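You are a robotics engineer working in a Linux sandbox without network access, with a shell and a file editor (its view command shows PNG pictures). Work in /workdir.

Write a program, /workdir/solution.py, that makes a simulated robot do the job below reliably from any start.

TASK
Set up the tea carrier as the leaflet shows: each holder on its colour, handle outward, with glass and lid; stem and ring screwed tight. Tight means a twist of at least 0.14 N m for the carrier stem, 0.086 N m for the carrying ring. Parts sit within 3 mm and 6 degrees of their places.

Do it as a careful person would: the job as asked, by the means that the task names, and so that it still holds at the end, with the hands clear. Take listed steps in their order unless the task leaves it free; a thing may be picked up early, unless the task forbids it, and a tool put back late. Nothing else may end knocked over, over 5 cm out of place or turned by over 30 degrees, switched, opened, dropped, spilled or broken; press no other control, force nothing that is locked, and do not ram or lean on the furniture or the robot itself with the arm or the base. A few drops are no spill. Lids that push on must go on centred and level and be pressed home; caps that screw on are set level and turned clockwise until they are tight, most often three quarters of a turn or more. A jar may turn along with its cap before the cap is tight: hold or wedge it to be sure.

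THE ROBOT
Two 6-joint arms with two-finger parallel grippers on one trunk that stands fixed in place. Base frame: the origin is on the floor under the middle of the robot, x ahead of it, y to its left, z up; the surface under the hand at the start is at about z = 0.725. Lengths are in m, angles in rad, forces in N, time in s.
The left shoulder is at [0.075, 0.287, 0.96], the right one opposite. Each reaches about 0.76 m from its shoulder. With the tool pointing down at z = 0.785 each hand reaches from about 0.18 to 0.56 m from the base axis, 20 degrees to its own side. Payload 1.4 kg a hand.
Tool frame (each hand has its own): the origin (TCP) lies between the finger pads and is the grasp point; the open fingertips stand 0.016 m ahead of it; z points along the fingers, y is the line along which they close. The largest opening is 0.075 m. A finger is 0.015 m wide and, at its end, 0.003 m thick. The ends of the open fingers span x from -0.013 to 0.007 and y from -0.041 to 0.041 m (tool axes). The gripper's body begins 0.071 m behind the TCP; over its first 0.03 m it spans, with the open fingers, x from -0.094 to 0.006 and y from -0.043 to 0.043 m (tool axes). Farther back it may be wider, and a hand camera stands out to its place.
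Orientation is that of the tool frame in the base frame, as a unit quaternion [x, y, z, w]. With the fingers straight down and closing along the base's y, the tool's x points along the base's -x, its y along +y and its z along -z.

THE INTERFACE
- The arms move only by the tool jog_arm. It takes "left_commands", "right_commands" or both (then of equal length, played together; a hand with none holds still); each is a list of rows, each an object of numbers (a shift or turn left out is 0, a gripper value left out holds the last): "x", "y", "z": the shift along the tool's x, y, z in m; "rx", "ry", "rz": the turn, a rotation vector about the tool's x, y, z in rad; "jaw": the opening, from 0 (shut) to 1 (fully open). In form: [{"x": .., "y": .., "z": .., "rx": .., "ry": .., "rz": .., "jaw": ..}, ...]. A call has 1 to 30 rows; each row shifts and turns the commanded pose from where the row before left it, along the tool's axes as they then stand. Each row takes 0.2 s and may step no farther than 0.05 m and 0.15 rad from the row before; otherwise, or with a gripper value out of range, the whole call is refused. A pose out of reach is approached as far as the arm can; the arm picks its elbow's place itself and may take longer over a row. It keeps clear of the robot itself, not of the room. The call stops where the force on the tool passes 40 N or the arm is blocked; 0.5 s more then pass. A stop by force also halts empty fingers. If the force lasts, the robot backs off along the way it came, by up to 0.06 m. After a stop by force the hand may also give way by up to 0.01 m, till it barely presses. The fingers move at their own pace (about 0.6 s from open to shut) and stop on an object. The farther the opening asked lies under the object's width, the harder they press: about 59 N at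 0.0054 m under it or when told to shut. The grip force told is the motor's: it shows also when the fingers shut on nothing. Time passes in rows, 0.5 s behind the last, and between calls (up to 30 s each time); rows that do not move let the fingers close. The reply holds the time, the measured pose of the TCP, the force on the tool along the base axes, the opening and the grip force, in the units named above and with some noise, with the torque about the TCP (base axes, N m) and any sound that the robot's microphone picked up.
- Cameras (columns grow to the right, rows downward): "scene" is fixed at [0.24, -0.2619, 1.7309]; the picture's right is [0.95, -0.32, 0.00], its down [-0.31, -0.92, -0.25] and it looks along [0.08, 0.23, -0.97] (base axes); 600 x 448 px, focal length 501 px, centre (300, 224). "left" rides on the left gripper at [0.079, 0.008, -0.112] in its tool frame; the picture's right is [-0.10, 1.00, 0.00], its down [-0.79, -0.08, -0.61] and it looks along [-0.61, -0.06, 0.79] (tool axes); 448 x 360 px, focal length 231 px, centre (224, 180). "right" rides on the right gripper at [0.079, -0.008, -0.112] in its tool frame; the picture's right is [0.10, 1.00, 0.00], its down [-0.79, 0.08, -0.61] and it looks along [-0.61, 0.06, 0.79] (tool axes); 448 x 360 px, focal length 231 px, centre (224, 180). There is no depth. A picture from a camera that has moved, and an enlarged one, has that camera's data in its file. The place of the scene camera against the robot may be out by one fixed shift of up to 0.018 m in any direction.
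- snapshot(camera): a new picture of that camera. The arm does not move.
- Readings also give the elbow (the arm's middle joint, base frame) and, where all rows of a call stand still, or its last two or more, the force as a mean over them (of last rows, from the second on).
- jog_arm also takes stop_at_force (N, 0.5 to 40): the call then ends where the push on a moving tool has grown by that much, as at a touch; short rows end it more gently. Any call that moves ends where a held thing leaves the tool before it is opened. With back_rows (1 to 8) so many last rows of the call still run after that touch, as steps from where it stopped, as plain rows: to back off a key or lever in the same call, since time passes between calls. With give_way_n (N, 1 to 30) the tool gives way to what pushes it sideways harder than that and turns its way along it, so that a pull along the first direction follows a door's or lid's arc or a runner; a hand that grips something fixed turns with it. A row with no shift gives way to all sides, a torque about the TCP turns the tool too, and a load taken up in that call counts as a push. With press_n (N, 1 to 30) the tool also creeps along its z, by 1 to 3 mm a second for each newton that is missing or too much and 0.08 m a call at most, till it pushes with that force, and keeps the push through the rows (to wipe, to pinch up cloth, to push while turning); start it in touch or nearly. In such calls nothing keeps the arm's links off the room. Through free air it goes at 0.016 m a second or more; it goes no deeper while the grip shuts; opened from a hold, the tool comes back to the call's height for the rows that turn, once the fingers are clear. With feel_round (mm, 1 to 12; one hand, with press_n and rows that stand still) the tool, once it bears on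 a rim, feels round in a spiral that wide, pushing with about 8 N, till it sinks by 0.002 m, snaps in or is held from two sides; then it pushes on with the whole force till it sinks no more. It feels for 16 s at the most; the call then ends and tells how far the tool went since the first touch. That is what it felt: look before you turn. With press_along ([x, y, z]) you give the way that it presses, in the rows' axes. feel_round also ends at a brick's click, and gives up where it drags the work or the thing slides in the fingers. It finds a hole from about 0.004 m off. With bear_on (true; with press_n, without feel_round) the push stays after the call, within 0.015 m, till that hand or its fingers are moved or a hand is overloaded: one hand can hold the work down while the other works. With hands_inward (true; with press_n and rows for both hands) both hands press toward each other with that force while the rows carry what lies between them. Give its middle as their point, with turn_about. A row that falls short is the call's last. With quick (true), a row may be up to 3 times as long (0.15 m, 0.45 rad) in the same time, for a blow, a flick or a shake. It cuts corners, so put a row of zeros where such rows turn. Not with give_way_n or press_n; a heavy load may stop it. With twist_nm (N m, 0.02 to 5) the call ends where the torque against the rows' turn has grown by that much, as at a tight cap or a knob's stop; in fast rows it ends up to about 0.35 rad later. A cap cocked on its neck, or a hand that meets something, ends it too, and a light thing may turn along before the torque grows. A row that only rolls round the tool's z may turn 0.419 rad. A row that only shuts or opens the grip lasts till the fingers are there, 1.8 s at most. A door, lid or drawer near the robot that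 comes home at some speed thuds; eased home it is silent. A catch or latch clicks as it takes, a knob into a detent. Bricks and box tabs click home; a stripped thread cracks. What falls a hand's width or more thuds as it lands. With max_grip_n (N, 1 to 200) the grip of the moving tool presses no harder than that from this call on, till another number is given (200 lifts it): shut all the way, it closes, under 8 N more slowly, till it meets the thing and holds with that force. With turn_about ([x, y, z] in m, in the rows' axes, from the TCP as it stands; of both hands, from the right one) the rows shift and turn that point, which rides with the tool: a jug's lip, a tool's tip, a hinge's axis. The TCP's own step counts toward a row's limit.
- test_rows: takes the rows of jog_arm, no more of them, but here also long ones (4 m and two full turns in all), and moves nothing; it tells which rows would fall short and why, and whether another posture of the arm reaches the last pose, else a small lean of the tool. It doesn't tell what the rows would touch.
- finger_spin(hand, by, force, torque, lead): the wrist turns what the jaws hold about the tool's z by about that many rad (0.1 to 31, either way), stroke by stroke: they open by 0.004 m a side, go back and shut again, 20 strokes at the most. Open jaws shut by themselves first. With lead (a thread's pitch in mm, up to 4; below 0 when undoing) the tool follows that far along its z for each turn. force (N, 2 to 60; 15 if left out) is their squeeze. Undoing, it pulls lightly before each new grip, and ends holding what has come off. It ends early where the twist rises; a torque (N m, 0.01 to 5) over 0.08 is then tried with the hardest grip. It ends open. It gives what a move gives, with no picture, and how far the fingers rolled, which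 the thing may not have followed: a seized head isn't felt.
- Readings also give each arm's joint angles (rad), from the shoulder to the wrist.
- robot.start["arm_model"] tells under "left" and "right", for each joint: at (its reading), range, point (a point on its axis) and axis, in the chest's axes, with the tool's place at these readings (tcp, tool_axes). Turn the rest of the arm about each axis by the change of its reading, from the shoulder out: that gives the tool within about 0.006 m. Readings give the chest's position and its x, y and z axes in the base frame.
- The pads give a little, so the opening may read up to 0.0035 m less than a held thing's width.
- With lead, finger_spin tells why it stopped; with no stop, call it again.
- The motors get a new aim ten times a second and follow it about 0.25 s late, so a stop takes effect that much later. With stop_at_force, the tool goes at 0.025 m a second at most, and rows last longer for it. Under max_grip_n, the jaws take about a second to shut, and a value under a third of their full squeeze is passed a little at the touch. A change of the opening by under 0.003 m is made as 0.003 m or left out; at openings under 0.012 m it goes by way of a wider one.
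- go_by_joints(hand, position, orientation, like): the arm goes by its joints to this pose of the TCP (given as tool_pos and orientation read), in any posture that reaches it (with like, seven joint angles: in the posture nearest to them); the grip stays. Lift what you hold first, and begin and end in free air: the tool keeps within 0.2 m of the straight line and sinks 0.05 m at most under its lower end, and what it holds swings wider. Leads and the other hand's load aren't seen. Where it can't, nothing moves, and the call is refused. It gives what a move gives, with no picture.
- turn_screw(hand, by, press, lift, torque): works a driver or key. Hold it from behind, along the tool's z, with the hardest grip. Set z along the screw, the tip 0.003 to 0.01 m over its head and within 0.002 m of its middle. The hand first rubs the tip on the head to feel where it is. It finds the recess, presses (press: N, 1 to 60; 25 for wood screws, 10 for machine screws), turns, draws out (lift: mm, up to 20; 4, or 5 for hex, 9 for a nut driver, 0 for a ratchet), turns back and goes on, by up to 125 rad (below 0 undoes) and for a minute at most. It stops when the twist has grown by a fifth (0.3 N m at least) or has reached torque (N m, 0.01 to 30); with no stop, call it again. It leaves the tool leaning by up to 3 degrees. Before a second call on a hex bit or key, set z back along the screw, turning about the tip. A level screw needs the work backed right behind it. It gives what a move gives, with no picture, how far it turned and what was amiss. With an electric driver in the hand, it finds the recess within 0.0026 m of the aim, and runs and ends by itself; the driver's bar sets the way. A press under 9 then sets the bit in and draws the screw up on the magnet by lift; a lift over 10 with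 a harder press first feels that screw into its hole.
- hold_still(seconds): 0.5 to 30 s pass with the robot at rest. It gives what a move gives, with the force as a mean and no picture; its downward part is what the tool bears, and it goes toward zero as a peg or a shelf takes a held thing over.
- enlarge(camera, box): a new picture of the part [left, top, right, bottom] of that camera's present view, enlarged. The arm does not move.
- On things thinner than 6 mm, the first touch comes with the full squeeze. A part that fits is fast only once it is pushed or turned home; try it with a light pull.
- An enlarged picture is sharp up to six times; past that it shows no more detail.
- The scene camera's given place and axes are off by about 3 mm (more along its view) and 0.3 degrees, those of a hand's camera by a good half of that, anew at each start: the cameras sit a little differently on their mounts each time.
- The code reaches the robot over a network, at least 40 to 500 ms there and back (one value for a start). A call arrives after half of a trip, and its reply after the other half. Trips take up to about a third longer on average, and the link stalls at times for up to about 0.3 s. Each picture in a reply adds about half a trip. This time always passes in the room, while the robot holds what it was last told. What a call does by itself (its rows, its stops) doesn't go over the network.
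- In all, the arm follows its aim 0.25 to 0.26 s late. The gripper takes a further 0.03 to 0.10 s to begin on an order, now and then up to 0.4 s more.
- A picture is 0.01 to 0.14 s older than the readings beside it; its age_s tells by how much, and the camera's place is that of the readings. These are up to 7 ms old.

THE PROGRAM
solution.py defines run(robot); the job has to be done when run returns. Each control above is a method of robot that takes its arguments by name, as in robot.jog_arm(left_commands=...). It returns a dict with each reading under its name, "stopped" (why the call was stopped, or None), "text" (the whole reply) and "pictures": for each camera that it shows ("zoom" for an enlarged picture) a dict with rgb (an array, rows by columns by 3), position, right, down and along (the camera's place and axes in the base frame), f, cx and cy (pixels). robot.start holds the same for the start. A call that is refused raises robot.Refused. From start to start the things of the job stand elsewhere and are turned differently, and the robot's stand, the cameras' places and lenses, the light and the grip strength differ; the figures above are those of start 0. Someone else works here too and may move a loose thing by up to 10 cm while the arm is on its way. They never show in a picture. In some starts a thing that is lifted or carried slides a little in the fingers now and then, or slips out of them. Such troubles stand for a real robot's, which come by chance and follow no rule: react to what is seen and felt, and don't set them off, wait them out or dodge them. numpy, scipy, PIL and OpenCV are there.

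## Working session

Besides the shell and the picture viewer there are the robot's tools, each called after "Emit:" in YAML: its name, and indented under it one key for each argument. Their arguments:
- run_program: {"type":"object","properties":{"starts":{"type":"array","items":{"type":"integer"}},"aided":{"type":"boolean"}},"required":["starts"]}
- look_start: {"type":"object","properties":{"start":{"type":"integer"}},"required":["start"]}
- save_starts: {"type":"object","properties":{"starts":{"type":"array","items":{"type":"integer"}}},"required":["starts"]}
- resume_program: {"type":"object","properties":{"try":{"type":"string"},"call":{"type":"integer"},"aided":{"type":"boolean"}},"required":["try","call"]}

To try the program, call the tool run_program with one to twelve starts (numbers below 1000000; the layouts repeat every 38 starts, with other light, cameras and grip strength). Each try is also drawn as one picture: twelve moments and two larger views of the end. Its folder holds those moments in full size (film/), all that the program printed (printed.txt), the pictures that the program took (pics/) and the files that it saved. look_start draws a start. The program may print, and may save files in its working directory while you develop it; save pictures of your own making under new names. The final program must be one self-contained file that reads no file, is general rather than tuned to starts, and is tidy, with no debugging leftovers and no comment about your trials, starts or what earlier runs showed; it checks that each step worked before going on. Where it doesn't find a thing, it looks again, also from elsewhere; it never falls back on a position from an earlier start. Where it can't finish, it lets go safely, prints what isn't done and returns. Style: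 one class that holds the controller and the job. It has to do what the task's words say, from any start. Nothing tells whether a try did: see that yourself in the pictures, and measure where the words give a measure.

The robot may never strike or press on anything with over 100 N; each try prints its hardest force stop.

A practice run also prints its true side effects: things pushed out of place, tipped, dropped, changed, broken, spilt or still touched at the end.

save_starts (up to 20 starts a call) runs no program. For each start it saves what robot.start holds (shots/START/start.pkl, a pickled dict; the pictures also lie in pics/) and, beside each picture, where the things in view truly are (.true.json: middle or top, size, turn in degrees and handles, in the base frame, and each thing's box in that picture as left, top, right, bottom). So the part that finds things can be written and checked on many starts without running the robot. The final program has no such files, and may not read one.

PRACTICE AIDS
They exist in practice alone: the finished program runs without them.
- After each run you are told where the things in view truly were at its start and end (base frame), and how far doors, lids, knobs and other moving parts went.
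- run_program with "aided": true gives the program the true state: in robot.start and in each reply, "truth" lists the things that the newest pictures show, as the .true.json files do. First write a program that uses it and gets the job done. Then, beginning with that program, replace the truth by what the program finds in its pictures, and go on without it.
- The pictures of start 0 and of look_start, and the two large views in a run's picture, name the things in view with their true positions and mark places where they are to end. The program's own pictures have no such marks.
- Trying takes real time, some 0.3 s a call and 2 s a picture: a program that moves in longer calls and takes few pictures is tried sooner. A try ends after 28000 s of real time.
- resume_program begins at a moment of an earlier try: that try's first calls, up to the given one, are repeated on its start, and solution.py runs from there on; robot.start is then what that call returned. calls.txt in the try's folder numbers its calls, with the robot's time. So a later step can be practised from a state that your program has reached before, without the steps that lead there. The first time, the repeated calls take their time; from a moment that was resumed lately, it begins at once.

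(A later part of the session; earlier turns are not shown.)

```bash
cd /workdir && cat src/a_geometry.py src/b_shapes.py src/d_room.py
```

```text
"""Sets up the tea carrier as its leaflet shows, with the hand cameras as the only eyes.

One Kalman filter estimates the errors of both arms together with the pose of every part. Each
picture corrects it by matching the parts' outlines. Poses are 4 x 4 matrices, lengths are in m.
"""
from functools import partial
from itertools import product
from types import SimpleNamespace as Item

import traceback #DEV
import cv2
import numpy as np
from numpy.linalg import inv, norm
from scipy.linalg import block_diag
from scipy.spatial import Delaunay
from scipy.spatial.transform import Rotation

TABLE = 0.725
UP = np.array([0.0, 0.0, 1.0])
MM, DEGREE = 0.001, np.pi / 180


# ---------------------------------------------------------------- poses

def unit(vector):
    return vector / np.maximum(norm(vector, axis=-1, keepdims=True), 1e-12)


def wrap(angle):
    return (angle + np.pi) % (2 * np.pi) - np.pi


def heading(angle):
    return np.stack([np.cos(angle), np.sin(angle), 0 * angle], -1)


def bearing(vector):
    return np.arctan2(vector[..., 1], vector[..., 0])


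def shift(position):
    position = np.asarray(position, float)
    pose = np.zeros(position.shape[:-1] + (4, 4)) + np.eye(4)
    pose[..., :3, 3] = position
    return pose


def spin(axis, angle):
    """Turn about the x, y or z axis (0, 1, 2)."""
    pose = np.zeros(np.shape(angle) + (4, 4)) + np.eye(4)
    i, j = (axis + 1) % 3, (axis + 2) % 3
    pose[..., i, i] = pose[..., j, j] = np.cos(angle)
    pose[..., j, i], pose[..., i, j] = np.sin(angle), -np.sin(angle)
    return pose


def nudged(pose, change):
    """The pose shifted by change[:3] and turned about its own origin by change[3:]."""
    pose = pose.copy()
    pose[:3, 3] += change[:3]
    pose[:3, :3] = cv2.Rodrigues(np.array(change[3:], float))[0] @ pose[:3, :3]
    return pose


def change_between(start, end):
    return np.r_[end[:3, 3] - start[:3, 3], Rotation.from_matrix(end[:3, :3] @ start[:3, :3].T).as_rotvec()]


def aligned(axis):
    """The least turn that takes z to the axis."""
    side = np.cross(UP, axis)
    return nudged(np.eye(4), np.r_[0, 0, 0, unit(side) * np.arctan2(norm(side), axis[2])])


def moved(pose, points):
    return points @ np.swapaxes(pose[..., :3, :3], -1, -2) + (pose[..., None, :3, 3] if pose.ndim > 2 else pose[:3, 3])


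def pointing(yaw, tilt):
    """Tool with its fingers down, tilted toward the heading yaw. The pads stay upright."""
    return spin(2, yaw) @ spin(1, np.pi - tilt)


# ---------------------------------------------------------------- arm

SHOULDERS = {"left": (0.06, 0.3, 0.96), "right": (0.06, -0.3, 0.96)}
JOINT_AXES = [2, 1, 1, 1, 0, 2]
JOINT_OFFSETS = shift([(0, 0, 0), (0.02, 0, 0), (0, 0, 0.264), (0.245, 0, 0.06), (0, 0, -0.074), (0, 0, 0)])
WRIST_TO_TOOL = shift((-0.044, 0, -0.1663)) @ pointing(0, 0)
JOINT_LOW = np.array([-2.0, -1.536, -1.2, -3.106, -1.536, -2.059])
JOINT_HIGH = np.array([2.0, 2.059, 1.483, -0.035, 1.536, 2.059])
LINK_WEIGHTS = np.array([0.0, 14.0, 10.0, 4.5, 4.0, 7.0])


def links(joints):
    """Poses of the six links and the tool, from the shoulder."""
    chain = [np.eye(4)]
    for k, axis in enumerate(JOINT_AXES):
        chain.append(chain[-1] @ JOINT_OFFSETS[k] @ spin(axis, joints[..., k]))
    return np.stack(chain[1:] + [chain[-1] @ WRIST_TO_TOOL], -3)


def joints_for(tool):
    """Joint angles for tool poses. Beyond reach the elbow comes out straight."""
    wrist = tool @ inv(WRIST_TO_TOOL)
    swing = bearing(wrist[..., :3, 3])
    wrist = spin(2, -swing) @ wrist
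    pitch = np.arctan2(wrist[..., 0, 2], wrist[..., 2, 2])
    out = wrist[..., 0, 3] - 0.02 + 0.074 * np.sin(pitch)
    up = wrist[..., 2, 3] + 0.074 * np.cos(pitch)
    upper, fore = 0.264, np.hypot(0.245, 0.06)
    bend = np.arccos(np.clip((out ** 2 + up ** 2 - upper ** 2 - fore ** 2) / (2 * upper * fore), -1, 1))
    shoulder = np.arctan2(out, up) - np.arctan2(fore * np.sin(bend), upper + fore * np.cos(bend))
    elbow = bend - np.arctan2(0.245, 0.06)
    return np.stack([swing, shoulder, elbow, pitch - shoulder - elbow, -np.arcsin(np.clip(wrist[..., 1, 2], -1, 1)),
                     np.arctan2(wrist[..., 1, 0], wrist[..., 1, 1])], -1)


def joint_twists(chain):
    axes = chain[range(6), :3, JOINT_AXES]
    return np.c_[np.cross(chain[:6, :3, 3], axes), axes].T


def gravity_torques(joints):
    chain = links(joints)
    middles = (chain[:6, :3, 3] + chain[1:, :3, 3]) / 2
    loads = np.c_[np.tile(-UP, (6, 1)), np.cross(middles, -UP)] * LINK_WEIGHTS[:, None]
    return np.triu(joint_twists(chain).T @ loads.T).sum(1)


def gripper_hulls(opening):
    """Corners of both fingers and of the gripper's body, in the tool frame."""
    side = MM * np.array([(7, 3, 16), (-13, 3, 16), (7, 20, -60), (-40, 12, -25), (-60, 17, -45), (-94, 12, -60)])
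    finger = np.vstack([side * [1, 0, 1], side]) + [0, opening / 2, 0]
    half = max(0.045, opening / 2 + 0.021)
    return [finger, finger * [1, -1, 1], np.array(list(product((-0.094, 0.008), (-half, half), (-0.1, -0.06))))]


# ---------------------------------------------------------------- parts

def lathe(profile, at=(0, 0, 0), axis=UP, lines=(), clear=False):
    """A turned body. The profile is (radius, height) in mm, with the solid on its left."""
    profile = MM * np.array(profile, float)
    step = np.diff(profile, axis=0)
    return Item(profile=profile, normal=unit(np.c_[step[:, 1], -step[:, 0]]), lines=lines, clear=clear,
                pose=shift(MM * np.array(at)) @ aligned(np.array(axis, float)))


def wire(points, radius):
    points = np.array(points, float)
    return [lathe([(radius, 0), (radius, norm(b - a))], a, unit(b - a)) for a, b in zip(points, points[1:])]


COLOURS = ("red", "yellow", "green", "blue", "white")
SOCKETS = spin(2, np.arange(5) * 0.4 * np.pi) @ shift((0.066, 0, 0))
# The leaflet's order, and how high over the table each part sits in the end (mm).
SEAT_HEIGHTS = {"holder": 4.3, "glass": 8.2, "lid": 80, "stem": 8.2, "bowl": 133.2, "cover": 158.2, "ring": 178.2}
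SOCKET = [(29, 3), (29, 4), (29, 12), (26, 12), (26, 4.3), (0, 4.3)]
LOOP = [(15.95 + 2.83 * np.cos(a), 2.83 * np.sin(a)) for a in np.linspace(0, 13 * np.pi / 6, 14)]
SHAPES = {
    "tray": [lathe([(0, 0), (102, 0), (103.9, 12), (100.8, 12), (99, 4), (11.9, 4), (11.9, 8.2), (3, 8.2), (3, 16.6),
                    (1.9, 17.6), (0, 17.6)])] + [lathe(SOCKET, at / MM, lines=(1,)) for at in SOCKETS[:, :3, 3]],
    "holder": [lathe([(0, 0), (22.3, 0), (24, 1.7), (24, 36), (22.2, 36), (22.2, 2), (0, 2)])]
    + wire([(24, 0, 32), (37, 0, 32), (40, 0, 28.5), (39.5, 0, 19.5), (24, 0, 11.3)], 2),
    "glass": [lathe([(0, 0), (19.4, 0), (20.8, 40), (23.5, 58), (23.7, 60.1), (24.1, 64.1), (24.8, 70), (25.4, 78.1),
                     (0, 78.1)], lines=(3, 4, 5, 6), clear=True)],
    "lid": [lathe([(0, 0), (18, 0), (19, 6.2), (27, 6.2), (27, 8.2), (17, 11.2), (6.9, 13.5), (6.9, 25.5), (5.4, 27),
                   (0, 27)])],
    "bowl": [lathe([(0, 0), (24, 0), (28, 4), (28, 20.1), (28, 25), (28, 30), (24.9, 30), (24.9, 4), (7.5, 4),
                    (7.5, 23.1), (4.4, 23.1), (4.4, 0)], lines=(3, 4))],
    "cover": [lathe([(0, 0), (23, 0), (24, 5), (29, 5), (29, 8), (10, 8), (10, 20), (4.5, 20), (4.5, 0)])],
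    "stem": [lathe([(0, 0), (10.9, 0), (10.9, 11.4), (10.9, 31.6), (8, 36), (5.4, 36), (5.4, 112), (14, 112),
                    (14, 125), (3.95, 125), (3.95, 166.6), (3, 168), (3, 179), (2, 180), (0, 180)])],
    "block": [lathe([(11.5, 0), (28, 0), (28, 36), (11.5, 36), (11.5, 0)])],
    "ring": [lathe([(3.2, 8), (3.2, 1), (4.2, 0), (11, 0), (11, 12.8), (5.8, 17.8), (0, 17.8)], lines=(2,)),
             lathe(LOOP, (0, 0, 33), (0, 1, 0))],
}

PAINTS = {"red": ((0, 0.62), (0, 9)), "yellow": ((0.75, 0.97), (0, 0.76)), "green": ((1.15, 99), (0, 0.9)),
          "blue": ((0.9, 99), (1.2, 9)), "white": ((0.94, 1.08), (0.92, 1.08)), "copper": ((0.55, 0.83), (0.6, 0.92)),
          "clear": ((0.92, 1.7), (0.8, 1.05))}
# How a part shows from above: its circles (radius, height; mm) and where it has which paint.
LOOKS = {
    "bowl": Item(circles=[(28, 30), (24.9, 30), (7.5, 23), (4.4, 23)], coat=(26, 30, "white")),
    "holder": Item(circles=[(24, 36), (22.2, 36)], coat=(14, 36, None)),
    "cover": Item(circles=[(29, 8), (10, 20), (4.5, 20)], coat=(19, 8, "copper")),
    "lid": Item(circles=[(27, 8), (27, 8), (6.9, 23)], coat=(19, 8, "white")),
    "stem": Item(circles=[(11.5, 36), (9.8, 31)], coat=(5, 36, "yellow")),
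    "glass": Item(circles=[(25.4, 78), (24.8, 70), (24.1, 64), (23.6, 59), (19, 0)], coat=(10, 0, "clear")),
    "ring": Item(circles=[(18.9, 8), (13.1, 8)], coat=(16, 8, "yellow")),
}
# How well a part's outline must lie on the edges of a close picture, and of several views if it has fallen.
LEAST_SUPPORT = {"tray": 0.28, "holder": 0.25, "glass": 0.2, "lid": 0.3, "stem": 0.28, "bowl": 0.28, "cover": 0.28, "ring": 0.2}
LEAST_FALLEN = {"holder": 0.46, "glass": 0.35, "lid": 0.5, "stem": 0.42, "bowl": 0.48, "cover": 0.48, "ring": 0.48}
# How a part may rest on the table, from under the middle of its circles: turned, leaning in its block, or lying.
TURNS = spin(2, np.arange(0, 360, 6) * DEGREE)
LEANS = np.array([spin(0, a) @ spin(1, b) for a, b in product(np.linspace(-5, 5, 5) * DEGREE, repeat=2)])
LYING = shift(6.3 * MM * UP) @ spin(1, 102.6 * DEGREE) @ spin(2, np.pi / 2) @ shift(-0.033 * UP)
ATTITUDES = {
    "holder": TURNS,
    "stem": shift(0.04 * UP) @ LEANS @ shift(-0.035 * UP),
    "ring": TURNS[::2] @ LYING,
}


def leaning(leans, step):
    """Attitudes at these leans toward all sides, about step degrees apart."""
    return np.array([spin(2, yaw) @ spin(1, lean) @ spin(2, -yaw) for lean in DEGREE * np.array(leans)
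                     for yaw in np.linspace(0, 2 * np.pi, int(360 / step * np.sin(lean)) + 1, endpoint=False)])


# The attitudes in which a part is sought after a fall. Long ones that lie on their side take finer steps.
TUMBLED = leaning((0, 12, 25, 40, 56, 74, 90, 105), 14)
FALLS = {
    "glass": np.r_[TUMBLED, leaning([85.6], 5)],
    "stem": np.r_[TUMBLED[:7], leaning((80, 88.4), 2.5)],
    "ring": np.r_[(TUMBLED[:7, None] @ TURNS[::4] @ LYING).reshape(-1, 4, 4), TURNS[:30:2]],
}


def outline(body, eye, spacing):
    """Points and tangents of a turned body's corners and contours, seen from eye."""
    eye = moved(inv(body.pose), eye)
    reach, toward = norm(eye[:2]), bearing(eye)
    profile, normal = body.profile, body.normal
    points, tangents = [np.zeros((0, 3))], [np.zeros((0, 3))]
    for i, (r, z) in enumerate(profile[1:-1]):
        angle = np.linspace(0, 2 * np.pi, int(np.clip(2 * np.pi * r / spacing, 12, 120)), endpoint=False)
        facing = np.outer(reach * np.cos(angle - toward) - r, normal[i:i + 2, 0]) + normal[i:i + 2, 1] * (eye[2] - z) > 0
        marked = normal[i] @ normal[i + 1] < 0.6 or i + 1 in body.lines
        angle = angle[(facing[:, 0] != facing[:, 1]) | (marked & (facing[:, 0] | (body.clear and i + 1 in body.lines)))]
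        points.append(r * heading(angle) + z * UP)
        tangents.append(heading(angle + np.pi / 2))
    for start, end, (out, up) in zip(profile, profile[1:], normal):
        cosine = (start[0] - up * (eye[2] - start[1]) / max(out, 0.3)) / max(reach, 1e-6)
        if out > 0.3 and norm(end - start) > 2.5 * MM and abs(cosine) < 1:
            count = int(np.ceil(norm(end - start) / spacing))
            r, z = (start + np.outer((np.arange(count) + 0.5) / count, end - start)).T
            for angle in (toward + np.arccos(cosine), toward - np.arccos(cosine)):
                points.append(np.outer(r, heading(angle)) + np.outer(z, UP))
                tangents.append(np.tile(out * UP - up * heading(angle), (count, 1)))
    return moved(body.pose, np.vstack(points)), np.vstack(tangents) @ body.pose[:3, :3].T


def hidden_by(body, points, eye):
    """Which of the points the turned body hides from eye."""
    start = moved(inv(body.pose), points)[:, None]
    way = unit(moved(inv(body.pose), eye) - start)
    (r0, z0), (dr, dz) = body.profile[:-1].T, np.diff(body.profile, axis=0).T
    rise = np.where(abs(way[..., 2]) < 1e-4, 1e-4, way[..., 2])
    first, onward = (z0 - start[..., 2]) / rise, np.where(abs(dz) < 1e-7, 1e-7, dz) / rise
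    base, drift = start[..., :2] + first[..., None] * way[..., :2], onward[..., None] * way[..., :2]
    a, b, c = (drift ** 2).sum(-1) - dr ** 2, (base * drift).sum(-1) - r0 * dr, (base ** 2).sum(-1) - r0 ** 2
    square = b * b - a * c
    share = (np.multiply.outer([-1, 1], np.sqrt(np.maximum(square, 0))) - b) / np.where(a == 0, 1e-18, a)
    return ((square > 0) & (share >= 0) & (share <= 1) & (first + share * onward > 0.6 * MM)).any((0, 2))


def may_hide(body, points, eye):
    """Whether the body comes near the line from any of the points to eye."""
    low, high = body.profile.min(0), body.profile.max(0)
    middle = moved(body.pose, UP * (low[1] + high[1]) / 2) - eye
    return norm(np.cross(unit(points - eye), middle), axis=1).min() < np.hypot(high[0], (high[1] - low[1]) / 2) + 0.01


# ---------------------------------------------------------------- room to move

def cylinder(low, high, radius, pose=np.eye(4)):
    return Item(pose=pose @ shift(MM * UP * (low + high) / 2), half=MM * np.array([radius, (high - low) / 2]))


def box(low, high, pose=np.eye(4)):
    return Item(pose=pose @ shift(MM * np.add(low, high) / 2), half=MM * np.subtract(high, low) / 2)


LEAFLET_SLOPE = spin(1, -60 * DEGREE)
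SOLIDS = {
    "tray": [cylinder(0, 12, 104), cylinder(12, 18, 4)],
    "holder": [cylinder(0, 36, 24), box((24, -3, 10), (42, 3, 35))],
    "glass": [cylinder(0, 40, 21), cylinder(40, 78, 25.5)],
    "lid": [cylinder(0, 9, 27), cylinder(9, 12, 17), cylinder(12, 27, 7)],
    "bowl": [cylinder(0, 30, 28)],
    "cover": [cylinder(0, 8, 29), cylinder(8, 20, 10)],
    "stem": [cylinder(0, 36, 11), cylinder(36, 112, 5.5), cylinder(112, 125, 14), cylinder(125, 180, 4)],
    "ring": [cylinder(0, 12, 11.2), cylinder(-3, 3, 19, shift((0, 0, 0.033)) @ spin(0, np.pi / 2))],
    "block": [cylinder(0, 38, 43)],
    "leaflet": [box((0, -215, -150), (305, 215, 2), LEAFLET_SLOPE)],
}
STAND = [box((-200, -435, 797), (174, 435, 863))] + [cylinder(-100, 260, 75, shift(at)) for at in SHOULDERS.values()]


def gripper_balls(opening):
    """Balls (x, y, z, radius) that enclose the gripper and its camera, in the tool frame."""
    finger = []
    for z in (16, 11, 5, -2, -10, -19, -29, -39, -50, -60):
        back = np.interp(z, (-60, -45, -25, 16), (-94, -60, -40, -13))
        for x in np.linspace(7, back, int((7 - back) / (14 - z / 2.5)) + 3):
            finger += [(x, opening / MM / 2 + y, z, 0) for y in (0, 3 + (16 - z) * 17 / 76)]
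    body = [(x, y, -88, 17) for x, y in product((-80, -56, -32, -8), (-36, -12, 12, 36))]
    wrist = [(-44, 0, -125, 32), (-44, 0, -160, 32), (-44, 0, -200, 38), (-100, 0, -190, 42), (-80, 0, -120, 22)]
    camera = [(79, -12, -112, 15), (79, 12, -112, 15)] + [(x, 0, -112, 8) for x in (0, 15, 30, 45, 60)]
    return MM * np.vstack([finger, np.array(finger) * [1, -1, 1, 1], body, wrist, camera])


def surface_points(solids):
    points = []
    for solid in solids:
        if len(solid.half) == 3:
            local = np.array(list(product((-1, 1), repeat=3))) * solid.half
        else:
            rim = solid.half[0] * heading(np.arange(0, 6.28, min(0.8, 0.01 / solid.half[0])))
            local = np.vstack([rim + z * UP for z in np.linspace(-1, 1, int(solid.half[1] / 0.01) + 2) * solid.half[1]])
        points.append(moved(solid.pose, local))
    return np.vstack(points)


def distance_to(solids, points, far=0.05):
    """Distance from each point to the nearest solid, negative inside. Points come in rows of near neighbours."""
    least = np.full(points.shape[:-1], far + 0.045)
    low, high = points.min(-2), points.max(-2)
    for solid in solids:
        middle = solid.pose[:3, 3]
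        near = norm(np.clip(middle, low, high) - middle, axis=-1) < norm(solid.half) + far + 0.045
        if near.any():
            local = abs((points[near] - middle) @ solid.pose[:3, :3])
            if len(solid.half) == 2:
                local = np.stack([np.hypot(local[..., 0], local[..., 1]), local[..., 2]], -1)
            beyond = local - solid.half
            least[near] = np.minimum(least[near], norm(np.maximum(beyond, 0), axis=-1) + np.minimum(beyond.max(-1), 0))
    return least


# ---------------------------------------------------------------- grasps

YAWS, TILTS = np.arange(0, 360, 10) * DEGREE, np.r_[-90, -40:66:5, 75, 90] * DEGREE
TURNED = np.add.outer(range(len(YAWS)), range(len(YAWS))) % len(YAWS)
CLOCKWISE = TURNED[-np.arange(19)]
RISE, LOW = 0.045, 0.022
STRETCHED = -47 * DEGREE
LEAST_SLIDE = DEGREE * np.array([0.6, 1.5, 1.5, 1.5, 1.2, 1.2])


def grip_for(kind, tips, top, width, widest, depth, press=4, proud=3, rest=np.eye(4), yaws=range(len(YAWS)), body=None):
    """The grasps of a part that has the pose rest on the table, by yaw and tilt.

    In mm: to what height the fingertips reach down from what top, the part's width there and at most above,
    how deep it sinks into its place, how far it is pressed on, how proud of its seat it may seem to stop and,
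    if its turn matters, the radius of its round body."""
    bite = MM * np.c_[-3 + 7 * np.clip(TILTS / 0.8, -1, 1), 0 * TILTS, 12 + 0 * TILTS]
    poses = pointing(*np.meshgrid(YAWS, TILTS, indexing="ij")) @ shift(-bite)
    lowest = moved(poses, MM * np.array([(7, 0, 16), (-13, 0, 16)]))[..., 2].min(-1)
    poses[..., 2, 3] += tips * MM - lowest
    poses = inv(rest) @ poses
    balls = np.vstack([gripper_balls((widest + more) * MM) for more in (6, 16)])
    gaps = (distance_to(SOLIDS[kind], moved(poses, balls[:, :3])) - balls[:, 3]).min(-1)
    usable = (gaps > 2 * MM) & np.isin(range(len(YAWS)), yaws)[:, None]
    return Item(poses=poses, costs=np.where(usable, (TILTS / 0.6) ** 2, np.inf), rest=rest, width=width * MM,
                height=moved(inv(rest), (tips + 8) * MM * UP)[2], hover=(top - tips + 4) * MM,
                wide=(widest + 16) * MM, loose=(widest + 8) * MM, depth=depth * MM, press=press * MM, proud=proud * MM,
                axis=abs(rest[2, :3]).argmax(), body=body and body * MM)


GRIPS = {
    "holder": grip_for("holder", 15, 36, 48, 48, 8, body=27),
    "glass": grip_for("glass", 54, 78, 49, 51, 32, proud=6),
    "lid": grip_for("lid", 15.5, 27, 14, 14, 2.5, press=1.5, proud=3.5),
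    "stem": grip_for("stem", 109, 125, 28, 28, 5.5),
    "bowl": grip_for("bowl", 8, 30, 56, 56, 55),
    "cover": grip_for("cover", 10.5, 20, 20, 20, 30),
    "ring": grip_for("ring", 25, 52, 38, 38, 6, yaws=(9, 27), body=12),
}
LYING_RING = grip_for("ring", 0.5, 24, 38, 38, 6, rest=LYING, body=21)
# Of the parts that screw on: the grasps for turning, how high over its seat the thread starts, and the twist to
# reach (N m). The ring is best taken by its flat faces, square or a little ahead, else across its loop.
THREADS = {
    "stem": Item(grip=GRIPS["stem"], start=4 * MM, twist=0.27),
    "ring": Item(grip=grip_for("ring", 25, 52, 38, 38, 0, yaws=(0, 9, 15, 16, 17, 18, 27, 33, 34, 35)), start=5 * MM, twist=0.22),
}
THREADS["ring"].grip.costs[[9, 27]] += 1.5


def drag_for(height, pressed):
    """Poses in which the shut fingers drag a part: hooked into it at that height (mm), or pressed on its top.

    For pressing, the fingertips' edge has to be level, and the soft arm has to aim well below it."""
    yaws, tilts = (np.arange(0, end, 5 if pressed else 10) * DEGREE for end in (360, 75))
    rolls = (-np.pi / 2, np.pi / 2) if pressed else YAWS[::3]
    tools = np.array([pointing(yaw, 5 * DEGREE + tilt) @ spin(2, roll) for yaw, tilt, roll in product(yaws, tilts, rolls)])
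    tools = tools @ shift((0.003, 0, -0.016))
    tools[:, 2, 3] += height * MM + 0.01 * abs(tools[:, 2, 0]) + 0.003 * abs(tools[:, 2, 1])
    return Item(tools=tools, press=(16 if pressed else 2) * MM)


DRAGS = {"holder": drag_for(25, False), "lid": drag_for(24, True), "bowl": drag_for(19, False),
         "cover": drag_for(17, True), "ring": drag_for(-1, False)}
```

```bash
cd /workdir && cat src/h_handling.py
```

```text
    # ------------------------------------------------------------ planning grasps

    def grasp_costs(self, arm, part, tools, opening, top):
        """How awkward each tool pose is, from there up by top; inf where the arm can't reach or has no room.

        Poses like those in which something has gone wrong before count as awkward, too."""
        joints = self.true_joints(arm, shift(np.outer([0, top / 2, top], UP))[:, None, None] @ tools)
        slack = self.slack(arm, joints).min(0)
        gap = np.zeros(slack.shape)
        if (slack > 0).any():
            gaps = self.clearance(arm, joints[:, slack > 0].reshape(-1, 6), opening, self.obstacles(part))
            gap[slack > 0] = gaps.reshape(3, -1).min(0)
        stretch = -0.53 - joints[..., 2].min(0)
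        strains = np.maximum([(0.015 - gap) / 0.005, (0.2 - slack) / 0.1, stretch / 0.3], 0)
        costs = (strains ** 2).sum(0) + joints[0, ..., 4] ** 2 + 0.2 * joints[0, ..., 5] ** 2
        costs += sum(4 * np.exp(-norm((tools - snag) * [3, 3, 3, 12], axis=(-2, -1)) ** 2) for snag in arm.snags)
        return np.where(gap > 3 * MM, costs, np.inf)

    def pick_costs(self, arm, part, pose):
        """How awkward each grasp of a part at this pose is. The fingers must close about level."""
        grip = part.grip
        tools = pose @ grip.poses
        slope = abs(tools[..., 2, 1])
        return self.grasp_costs(arm, part, tools, grip.wide, RISE) + np.where(slope < 0.3, grip.costs + (slope / 0.12) ** 2, np.inf)

    def seat_costs(self, arm, part):
        """How awkward each grasp is at the part's seat: by its turn there, by yaw and by tilt."""
        grip = part.grip
        tools = self.pose(self.tray) @ part.seat @ spin(2, YAWS)[:, None] @ grip.poses[0]
        costs = self.grasp_costs(arm, part, tools, grip.loose, max(grip.depth + 0.02, RISE))
        if part.kind in THREADS:
            costs = costs[CLOCKWISE[:10]].mean(0)
        costs = costs[TURNED]
        if part.kind == "holder":
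            costs[1:] = np.inf
        if grip is LYING_RING:
            costs[:, 1:] = np.inf
        return costs

    def free_spots(self, part):
        """The roomiest places on the table for a part, between those where things have stood."""
        grid = level_grid((0.23, -0.44), (0.66, 0.45), 0.01, 0)
        room = np.minimum(*(distance_to(self.obstacles(part), grid + height * UP) for height in (0.01, 0.04)))
        room[Delaunay(self.footings).find_simplex(grid[..., :2]) < 0] = 0
        cells = [cell[::-1] for cell in peaks(room, 30, 4)]
        return shift([grid[cell] for cell in cells if room[cell] >= min(0.042, room.max())])

    def moves(self, part, relayed):
        """Ways to move a part on: straight to its seat, or else to free spots from which a grasp leads there."""
        grip, pose, moves = part.grip, self.pose(part), []
        picks = [self.pick_costs(arm, part, pose) for arm in self.arms]
        seats = [self.seat_costs(arm, part) for arm in self.arms]
        for spot in self.free_spots(part) if relayed else [None]:
            places, goals = seats, part.seat @ spin(2, YAWS)
            if relayed:
                goals = spot @ spin(2, YAWS) @ grip.rest
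                places = [self.grasp_costs(arm, part, goals[0] @ grip.poses, grip.wide, RISE)[TURNED] for arm in self.arms]
                onward = np.min([(place + grip.costs + seat.min(0)).min((1, 2)) for place, seat in zip(places, seats)], 0)
                unchanged = norm((goals - pose) * [0.1, 0.1, 0.1, 1], axis=(1, 2)) < 0.04
                places = [place + (4 + onward + 99 * unchanged)[:, None, None] for place in places]
            for arm, pick, place in zip(self.arms, picks, places):
                total = pick + place
                turn, yaw, tilt = np.unravel_index(total.argmin(), total.shape)
                moves.append(Item(cost=total.min(), part=part, arm=arm, grasp=grip.poses[yaw, tilt], goal=goals[turn],
                                  sort="relay" if relayed else "seat"))
        return moves

    def toppled(self, part):
        return (self.pose(part) @ inv(part.grip.rest))[2, 2] < 0.7

    def turnings(self, part):
        """Ways to lay a toppled part down anew, turned so that a grasp can right it."""
        grip, pose, moves = part.grip, self.pose(part), []
        corners, level = moved(pose, surface_points(SOLIDS[part.kind])), abs((pose @ grip.poses)[..., 2, 1]) < 0.09
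        picks = [self.pick_costs(arm, part, pose)[level] for arm in self.arms]
        unfit = 99 * (abs(TILTS[np.nonzero(level)[1]]) > 56 * DEGREE)
        for spot in self.free_spots(part)[:12] if level.any() else ():
            ways = spot @ spin(2, YAWS) @ shift(-np.r_[corners[:, :2].mean(0), corners[:, 2].min()])
            places = [self.grasp_costs(arm, part, (ways @ pose)[:, None] @ grip.poses[level], grip.wide, RISE) for arm in self.arms]
            onward = (np.min(places, 0) + unfit).min(1) + 99 * (distance_to(self.obstacles(part), moved(ways, corners)).min(1) < 0.012)
            for arm, pick, place in zip(self.arms, picks, places):
                total = 12 + pick + place + onward[:, None]
                turn, grasp = np.unravel_index(total.argmin(), total.shape)
                moves.append(Item(cost=total.min(), part=part, arm=arm, grasp=grip.poses[level][grasp], goal=ways[turn] @ pose, sort="relay"))
        return moves

    def drags(self, part):
        """Ways to drag a part a little toward the tray, where it may be grasped."""
        pose, others, moves = self.pose(part), self.obstacles(part), []
        corners = moved(pose, surface_points(SOLIDS[part.kind]))
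        middle = moved(pose @ inv(part.grip.rest), np.zeros(3))
        tools = shift(np.r_[middle[:2], TABLE]) @ DRAGS[part.kind].tools
        balls = gripper_balls(0.0)[gripper_balls(0.0)[:, 2] < -5 * MM]
        own = [Item(pose=pose @ solid.pose, half=solid.half) for solid in SOLIDS[part.kind]]
        tools = tools[(distance_to(own, moved(tools, balls[:, :3])) - balls[:, 3]).min(1) > 0][None]
        for arm in self.arms:
            start = self.grasp_costs(arm, part, tools, 0.0, RISE)[0] + (np.arccos(-tools[0, :, 2, 2]) / 0.4) ** 2
            best = tools[:, np.argsort(start)[:40]]
            for angle, length in product(np.linspace(-1.6, 1.6, 9), (0.04, 0.06)) if start.min() < np.inf else ():
                way = length * heading(bearing(self.pose(self.tray)[:3, 3] - middle) + angle)
                if distance_to(others, corners + np.linspace(way / 5, way, 5)[:, None]).min() > 4 * MM:
                    ends = [self.grasp_costs(arm, part, shift(share * way) @ best, 0.0, RISE)[0] for share in (0.5, 1)]
                    total = np.sort(start)[:40] + np.maximum(*ends)
                    onward = min(30, *(self.pick_costs(hand, part, shift(0.85 * way) @ pose).min() for hand in self.arms))
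                    moves.append(Item(cost=13 + total.min() / 3 + onward + abs(angle) - 20 * length, part=part, arm=arm,
                                      grasp=inv(pose) @ best[0, total.argmin()], goal=shift(way) @ pose, sort="drag"))
        return moves

    def shifts(self, part):
        """Ways to change how a part lies that no grasp takes to its seat."""
        return self.turnings(part) if self.toppled(part) else self.drags(part) if part.kind in DRAGS else []

    def reachable(self, part):
        costs = [self.pick_costs(arm, part, self.pose(part)).min() for arm in self.arms]
        return min(costs) < np.inf or any(move.cost < np.inf for move in self.shifts(part))

    def frees(self, part, other, pose):
        """Whether a hand would get at the part if another one stood at that pose."""
        pose, other.pose = other.pose, pose
        freed, other.pose = self.reachable(part), pose
        return freed

    def clearings(self, part):
        """A way, if there is one, to set aside another part that keeps the hands from this one."""
        for other in () if self.reachable(part) else self.parts:
            if other is not part and other.parent is None and self.frees(part, other, shift(-UP)):
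                for move in sorted(self.moves(other, True), key=lambda move: move.cost):
                    if move.cost < 50 and self.frees(part, other, move.goal):
                        return [move]
        return []

    def plan(self, parts):
        """The easiest move for any of the parts. Each roundabout way is only sought while the best is costly."""
        moves = [move for part in parts for move in self.moves(part, False)]
        for ways, bearable in ((partial(self.moves, relayed=True), 9), (self.shifts, 25), (self.clearings, 200)):
            for part in parts:
                if min(move.cost for move in moves) > max(bearable, 25 * (part is self.stem)) and not self.on_thread(part):
                    moves += ways(part)
        return min(moves, key=lambda move: move.cost)

    # ------------------------------------------------------------ picking and placing

    def settle(self, arm, frame, goal, near):
        """Brings the tool or its load down to a pose in free air.

        The joints stick and slip in small moves, so each correction is a hop that makes all of them slide."""
        ends = self.true_joints(arm, shift([0 * UP, 0.016 * UP]) @ goal @ self.pose(arm, frame))
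        hop = ends[1] - ends[0]
        more = np.copysign(np.maximum(LEAST_SLIDE - abs(hop), 0), hop)
        shares = np.array([0.5, 1, 0.83, 0.67, 0.5, 0.33, 0.17, 0])
        for count in range(9):
            now = self.pose(frame)
            aim = nudged(now, change_between(now, goal) * (1 if count < 2 else 0.6))
            path = self.true_joints(arm, aim @ self.pose(arm, frame)) + np.outer(shares, hop) + np.outer(np.maximum(2 * shares - 1, 0), more)
            self.move(arm, path[int(now[2, 3] - goal[2, 3] > 0.008):])
            miss = change_between(self.pose(frame), goal)
            self.say("  miss", miss * [1e3, 1e3, 1e3, 57, 57, 57]) #DEV
            if norm(miss[:2]) < near + 0.08 * MM * count and abs(miss[2]) < 2 * MM and norm(miss[3:]) < 1.2 * DEGREE:
                return
            if count and norm(miss[:3]) > 0.012:
                break
        if norm(miss[:3]) > 4 * MM:
            raise RuntimeError("the %s hand does not get to its place" % arm.name)

    def sink(self, arm, frame, goal, height=0.0):
        """Lowers the tool or its load toward that height over a pose. Returns the height that it got to."""
        self.move(arm, self.line(arm, shift(height * UP) @ goal @ self.pose(arm, frame), 4 * MM))
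        self.say("  sink", height, change_between(goal, self.pose(frame)) * [1e3, 1e3, 1e3, 57, 57, 57], self.reply[arm.name + "_wrist_force"]) #DEV
        return (self.pose(frame) - goal)[2, 3]

    def view_of(self, arm, *things, more=()):
        """A view that shows the things, and more points, as large as can be."""
        points = np.vstack([moved(self.pose(thing), surface_points(SOLIDS[thing.kind])) for thing in things] + list(more))
        pixels = project(Item(pose=self.pose(arm.camera), f=arm.lens.f, centre=arm.lens.centre), points)
        zoom = min((arm.lens.size / (np.ptp(pixels, axis=0) + 24)).min(), 4)
        return self.picture(arm, (pixels.min(0) + pixels.max(0)) / 2, zoom)

    def watch(self, arm, part):
        """Looks at a part that stands on its own."""
        view = self.view_of(arm, part)
        part.found = self.follow(view, [part], part, spreads(6, 0, 0, 10), 3)
        if not part.found:
            raise RuntimeError("the %s is not where it was" % part.name)
        self.fit_turn(view, part, 180)

    def watch_neighbours(self, arm):
        """Checks that the loose parts in plain view near the hand still stand where they were."""
        view = self.picture(arm)
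        for part in self.parts:
            pose = self.pose(part)
            if part.found and part.parent is None and part is not self.stem and norm((pose - self.pose(arm))[:2, 3]) < 0.2:
                plain = sample(view.free, project(view, moved(pose, surface_points(SOLIDS[part.kind])))).mean() > 0.9
                if plain and len(self.trace(view, part).points) > 80 and self.evidence([view], part, [pose]).merit < 0.22:
                    part.found = False
                    raise RuntimeError("the %s is not where it was" % part.name)

    def watch_load(self, arm, view):
        """Checks how the load sits in the fingers. If it does not show there, it is sought farther along them."""
        if not any(self.follow(view, [arm.held], arm.grip, np.r_[slid, 0, slid, 0.02, turned, 0.05], guesses, 0.2)
                   for slid, turned, guesses in ((0.006, 0.15, 24), (0.012, 0.25, 30))):
            raise RuntimeError("the %s does not show in the hand" % arm.held.name)
        self.fit_turn(view, arm.held, 20)

    def watch_tray(self, view):
        if not self.follow(view, self.on_tray(), self.tray, spreads(5, 0, 0, 3), 0):
            self.loosen(self.tray, spreads(40, 0, 0, 20))
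            raise RuntimeError("the tray is not where it was")

    def grasp(self, arm, part, force=25):
        """Shuts the fingers on a part, which from then on rides on the hand."""
        grip, standing = part.grip, self.pose(part)
        self.jog(arm, [], 0.0, max_grip_n=force)
        self.say("  opening", arm.opening, self.reply[arm.name + "_grip_force"]) #DEV
        if not -4.5 * MM < arm.opening - grip.width < 3 * MM:
            part.found = False
            self.jog(arm, [], grip.wide)
            raise RuntimeError("the fingers missed the %s" % part.name)
        between = inv(self.pose(arm)) @ standing @ shift(grip.height * UP)
        axis = between[:3, grip.axis]
        between = nudged(between, np.r_[0, -between[1, 3], 0, np.cross(axis, unit(axis * [1, 0, 1]))])
        self.reset(arm.grip, arm, between, np.r_[2 * MM, 0.2 * MM, 2 * MM, 0.012, 0.05, 0.012])
        self.covariance[arm.grip.slot, arm.grip.slot][3:, 3:] += np.outer(axis, axis) * (3 * DEGREE) ** 2
        self.reset(part, arm.grip, shift(-grip.height * UP), np.zeros(6))
        self.suggest(part, None, standing, spreads(3, 0.3, 2, 10))
        arm.held = part

    def release(self, arm, parent):
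        """Eases off and opens the fingers. The part from then on rides on the parent."""
        part = arm.held
        self.reset(part, parent, self.pose(part, parent), spreads(1, 1, 1.5, 2))
        self.rise(arm, 0.7 * part.grip.press)
        arm.held = None
        self.jog(arm, [], part.grip.loose)

    def approach(self, arm, part, grasp, opening):
        """Takes the hand over a pose on a part and looks. Returns whether the part is as it was planned for."""
        planned = self.pose(part) @ grasp
        self.travel(arm, self.true_joints(arm, shift(RISE * UP) @ planned), opening)
        self.watch(arm, part)
        self.watch_neighbours(arm)
        change = change_between(planned, self.pose(part) @ grasp)
        return norm(change[:3]) < 8 * MM and norm(change[3:]) < 7 * DEGREE

    def drag(self, arm, part, grasp, goal):
        """Drags a part over the table with the shut fingers."""
        press = DRAGS[part.kind].press
        self.settle(arm, arm, shift(0.018 * UP) @ self.pose(part) @ grasp, 2 * MM)
        self.sink(arm, arm, self.pose(part) @ grasp, -press)
        part.found = False
        self.picture(arm) #DEV
        start = self.pose(part) @ grasp
        tools = shift(np.outer(np.linspace(0, 1, 14), (goal @ grasp - start)[:3, 3]) - press * UP) @ start
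        self.move(arm, self.true_joints(arm, tools))
        self.say("  dragged", change_between(goal @ grasp, self.pose(arm)) * [1e3, 1e3, 1e3, 57, 57, 57], self.reply[arm.name + "_wrist_force"]); self.picture(arm) #DEV
        self.rise(arm, RISE)
        self.reset(part, None, goal, np.zeros(6))

    def take(self, arm, part, grasp):
        """Takes hold of a part that is just under the hand."""
        hover = part.grip.hover + 0.012 * self.toppled(part)
        self.settle(arm, arm, shift(hover * UP) @ self.pose(part) @ grasp, 1.2 * MM)
        self.watch(arm, part)
        for _ in range(2):
            self.move(arm, self.line(arm, self.pose(part) @ grasp, 4 * MM))
            self.say("  at", change_between(self.pose(part) @ grasp, self.pose(arm)) * [1e3, 1e3, 1e3, 57, 57, 57]) #DEV
            if norm((self.pose(part) @ grasp - self.pose(arm))[:3, 3]) < 4.7 * MM:
                break
        self.grasp(arm, part)

    def lift(self, arm):
        """Lifts the load and checks that it has come along."""
        self.rise_clear(arm, LOW, arm.opening)
        self.watch_load(arm, self.view_of(arm, arm.held))

    def bring(self, arm, part, seat):
        """Takes the held part to just over the way into its seat, a pose on the tray."""
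        depth, below = part.grip.depth, 0.04 if part is self.ring else 0.015
        self.travel(arm, self.true_joints(arm, self.pose(self.tray) @ shift((depth + 0.02) * UP) @ seat @ self.pose(arm, part)))
        for height, near in ((7 * MM, 9 * MM), (3 * MM, 0.5 * MM)):
            around = moved(self.pose(self.tray) @ seat, 0.04 * heading(YAWS) + (depth - below) * UP)
            view = self.view_of(arm, part, more=[around])
            self.watch_load(arm, view)
            self.watch_tray(view)
            self.settle(arm, part, self.pose(self.tray) @ shift((depth + height) * UP) @ seat, near)

    def insert(self, arm, part, seat):
        """Sets the held part on its seat. If it catches on the way, it is lifted and aimed anew."""
        grip = part.grip
        for _ in range(4):
            self.bring(arm, part, seat)
            goal = self.pose(self.tray) @ seat
            if grip.depth < 0.012 or self.sink(arm, part, goal, grip.depth - 9 * MM) < grip.depth - 3 * MM:
                if self.sink(arm, part, goal, -grip.press) < grip.proud:
                    if part.kind in THREADS: #DEV
                        view = self.view_of(arm, part, more=[moved(goal, 0.04 * heading(YAWS) - 0.01 * UP)]); self.watch_load(arm, view); self.watch_tray(view); self.say("SEATED", brief(inv(seat) @ self.pose(part, self.tray))) #DEV
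                    return
            self.rise(arm, grip.depth + 0.02 - (self.pose(part) - goal)[2, 3])
        raise RuntimeError("the %s does not go into its place" % part.name)

    def set_down(self, arm, part, goal):
        """Sets the held part down at a pose on the table."""
        self.travel(arm, self.true_joints(arm, shift(0.025 * UP) @ goal @ self.pose(arm, part)))
        self.sink(arm, part, goal, 8 * MM)
        self.sink(arm, part, goal, -part.grip.press)
        self.release(arm, None)
        self.reset(part, None, shift((self.pose(part) - goal)[:3, 3] * [1, 1, 0]) @ goal, spreads(2, 0.3, 0.3, 4))
        self.rise(arm, RISE)
        self.watch(arm, part)

    # ------------------------------------------------------------ screwing

    def stroke(self, arm, part, running):
        """Turns the gripped part clockwise in steps, as far as the arm can. Returns whether it got tight.

        The list running gathers the twists that were read so far."""
        tray, obstacles, turned, twist = self.pose(self.tray), self.obstacles(part), 0, 0
        while turned < 175:
            step = 20 if twist < 0.08 else 10
            path = self.true_joints(arm, tray @ spin(2, np.linspace(0, -step, 4)[1:] * DEGREE) @ self.pose(arm, self.tray))
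            cramped = self.slack(arm, path).min() < 0 or self.clearance(arm, path, arm.opening, obstacles).min() < 3 * MM
            if cramped or (turned >= 60 and path[-1, 2] < STRETCHED):
                break
            if self.jog(arm, path):
                self.say("STOP", self.reply["stopped"]) #DEV
                self.jog(arm, [], 0.0)
                break
            self.say("  twist", self.reply[arm.name + "_moment"], self.reply[arm.name + "_wrist_force"], round(arm.opening * 1e3, 1), self.pose(arm, self.tray)[:3, 3] * 1e3) #DEV
            idle = np.median(running)
            running.append(self.twist(arm, 1))
            turned, twist = turned + step, running[-1] - idle
            if twist > 0.7 * THREADS[part.kind].twist:
                twist = self.twist(arm, 4) - idle
                if twist > THREADS[part.kind].twist:
                    print("The %s is tight at %.2f N m" % (part.name, twist))
                    return True
        return False

    def twist(self, arm, count):
        """The mean of several readings of the torque that resists a clockwise turn."""
        readings = [self.reply[arm.name + "_moment"][2]]
        while len(readings) < count:
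            self.jog(arm, [])
            readings.append(self.reply[arm.name + "_moment"][2])
        if count > 1: self.say("READINGS", readings) #DEV
        return np.mean(readings)

    def reach_back(self, arm, part):
        """Swings the open hand round the part to the grasp that allows the longest stroke.

        The arm's sag changes on the way, so the last stage starts from new readings."""
        grip, pose = THREADS[part.kind].grip, self.pose(part)
        costs = self.grasp_costs(arm, part, pose @ grip.poses, grip.wide, RISE)
        total = np.minimum(np.maximum.accumulate(costs[CLOCKWISE]), 9).mean(0) + costs + grip.costs
        if total.min() == np.inf:
            raise RuntimeError("the %s hand has no room to turn the %s" % (arm.name, part.name))
        ends = np.array([self.pose(arm, part), grip.poses.reshape(-1, 4, 4)[total.argmin()]])
        outward = bearing(moved(inv(pose), np.array(SHOULDERS[arm.name]))) + np.pi
        yaws = outward + wrap(bearing(ends[:, :3, 1]) - np.pi / 2 - outward)
        start, end = spin(2, -yaws) @ ends
        change = np.r_[change_between(start, end), yaws[1] - yaws[0]]
        shares = np.linspace(0, 1, int(norm(change[3:]) / 0.13) + 5)[1:]
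        tools = np.array([pose @ spin(2, yaws[0] + share * change[6]) @ nudged(start, share * change[:6]) for share in shares])
        for stage in (tools[:-3], tools[-3:]):
            self.move(arm, self.true_joints(arm, stage))
        self.say("  back", np.degrees(yaws - outward), np.degrees(np.arccos(-end[2, 2])), change_between(tools[-1], self.pose(arm)) * [1e3, 1e3, 1e3, 57, 57, 57]) #DEV

    def on_thread(self, part):
        """Whether a part that screws on is at its place, where it may have caught and must not be lifted."""
        return part.kind in THREADS and norm((self.pose(part, self.tray) - part.seat)[:3, 3] * [1, 1, 0.4]) < 4 * MM

    def regrip(self, arm, part):
        """Takes a part on its thread anew for the next stroke. If the fingers miss, it is looked at again."""
        for _ in range(3):
            self.reach_back(arm, part)
            self.jog(arm, [], 0.0, max_grip_n=60)
            if arm.opening > 2 * MM:
                return self.rise(arm, -2 * MM)
            self.say("EMPTY") #DEV
            self.jog(arm, [], part.grip.wide)
            view = self.view_of(arm, part)
            self.watch_tray(view)
            self.fit_turn(view, part, 90)
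            if not part.support:
                break
        part.found = False
        raise RuntimeError("the fingers do not find the %s on its thread" % part.name)

    def screw(self, arm, part):
        """Screws the held part, which sits on its thread, tight. Ends with the hand open."""
        self.reset(part, self.tray, self.pose(part, self.tray), np.zeros(6))
        arm.held, part.grip, running = None, GRIPS[part.kind], [0.0, self.twist(arm, 1)]
        for _ in range(60):
            tight = self.stroke(arm, part, running)
            yaw = bearing(self.pose(arm, self.tray)[:3, 1]) + np.pi / 2 * (arm.opening < 0.012)
            self.jog(arm, [], part.grip.wide)
            self.reset(part, self.tray, shift(self.pose(part, self.tray)[2, 3] * UP) @ spin(2, yaw), spreads(0.3, 1, 1, 8))
            self.watch_tray(self.view_of(arm, part))
            self.say("STROKE", _, part.name, round(part.support, 2), brief(self.pose(part, self.tray)), brief(self.pose(self.tray))) #DEV
            if tight:
                return
            self.regrip(arm, part)
        raise RuntimeError("the %s does not get tight" % part.name)
```

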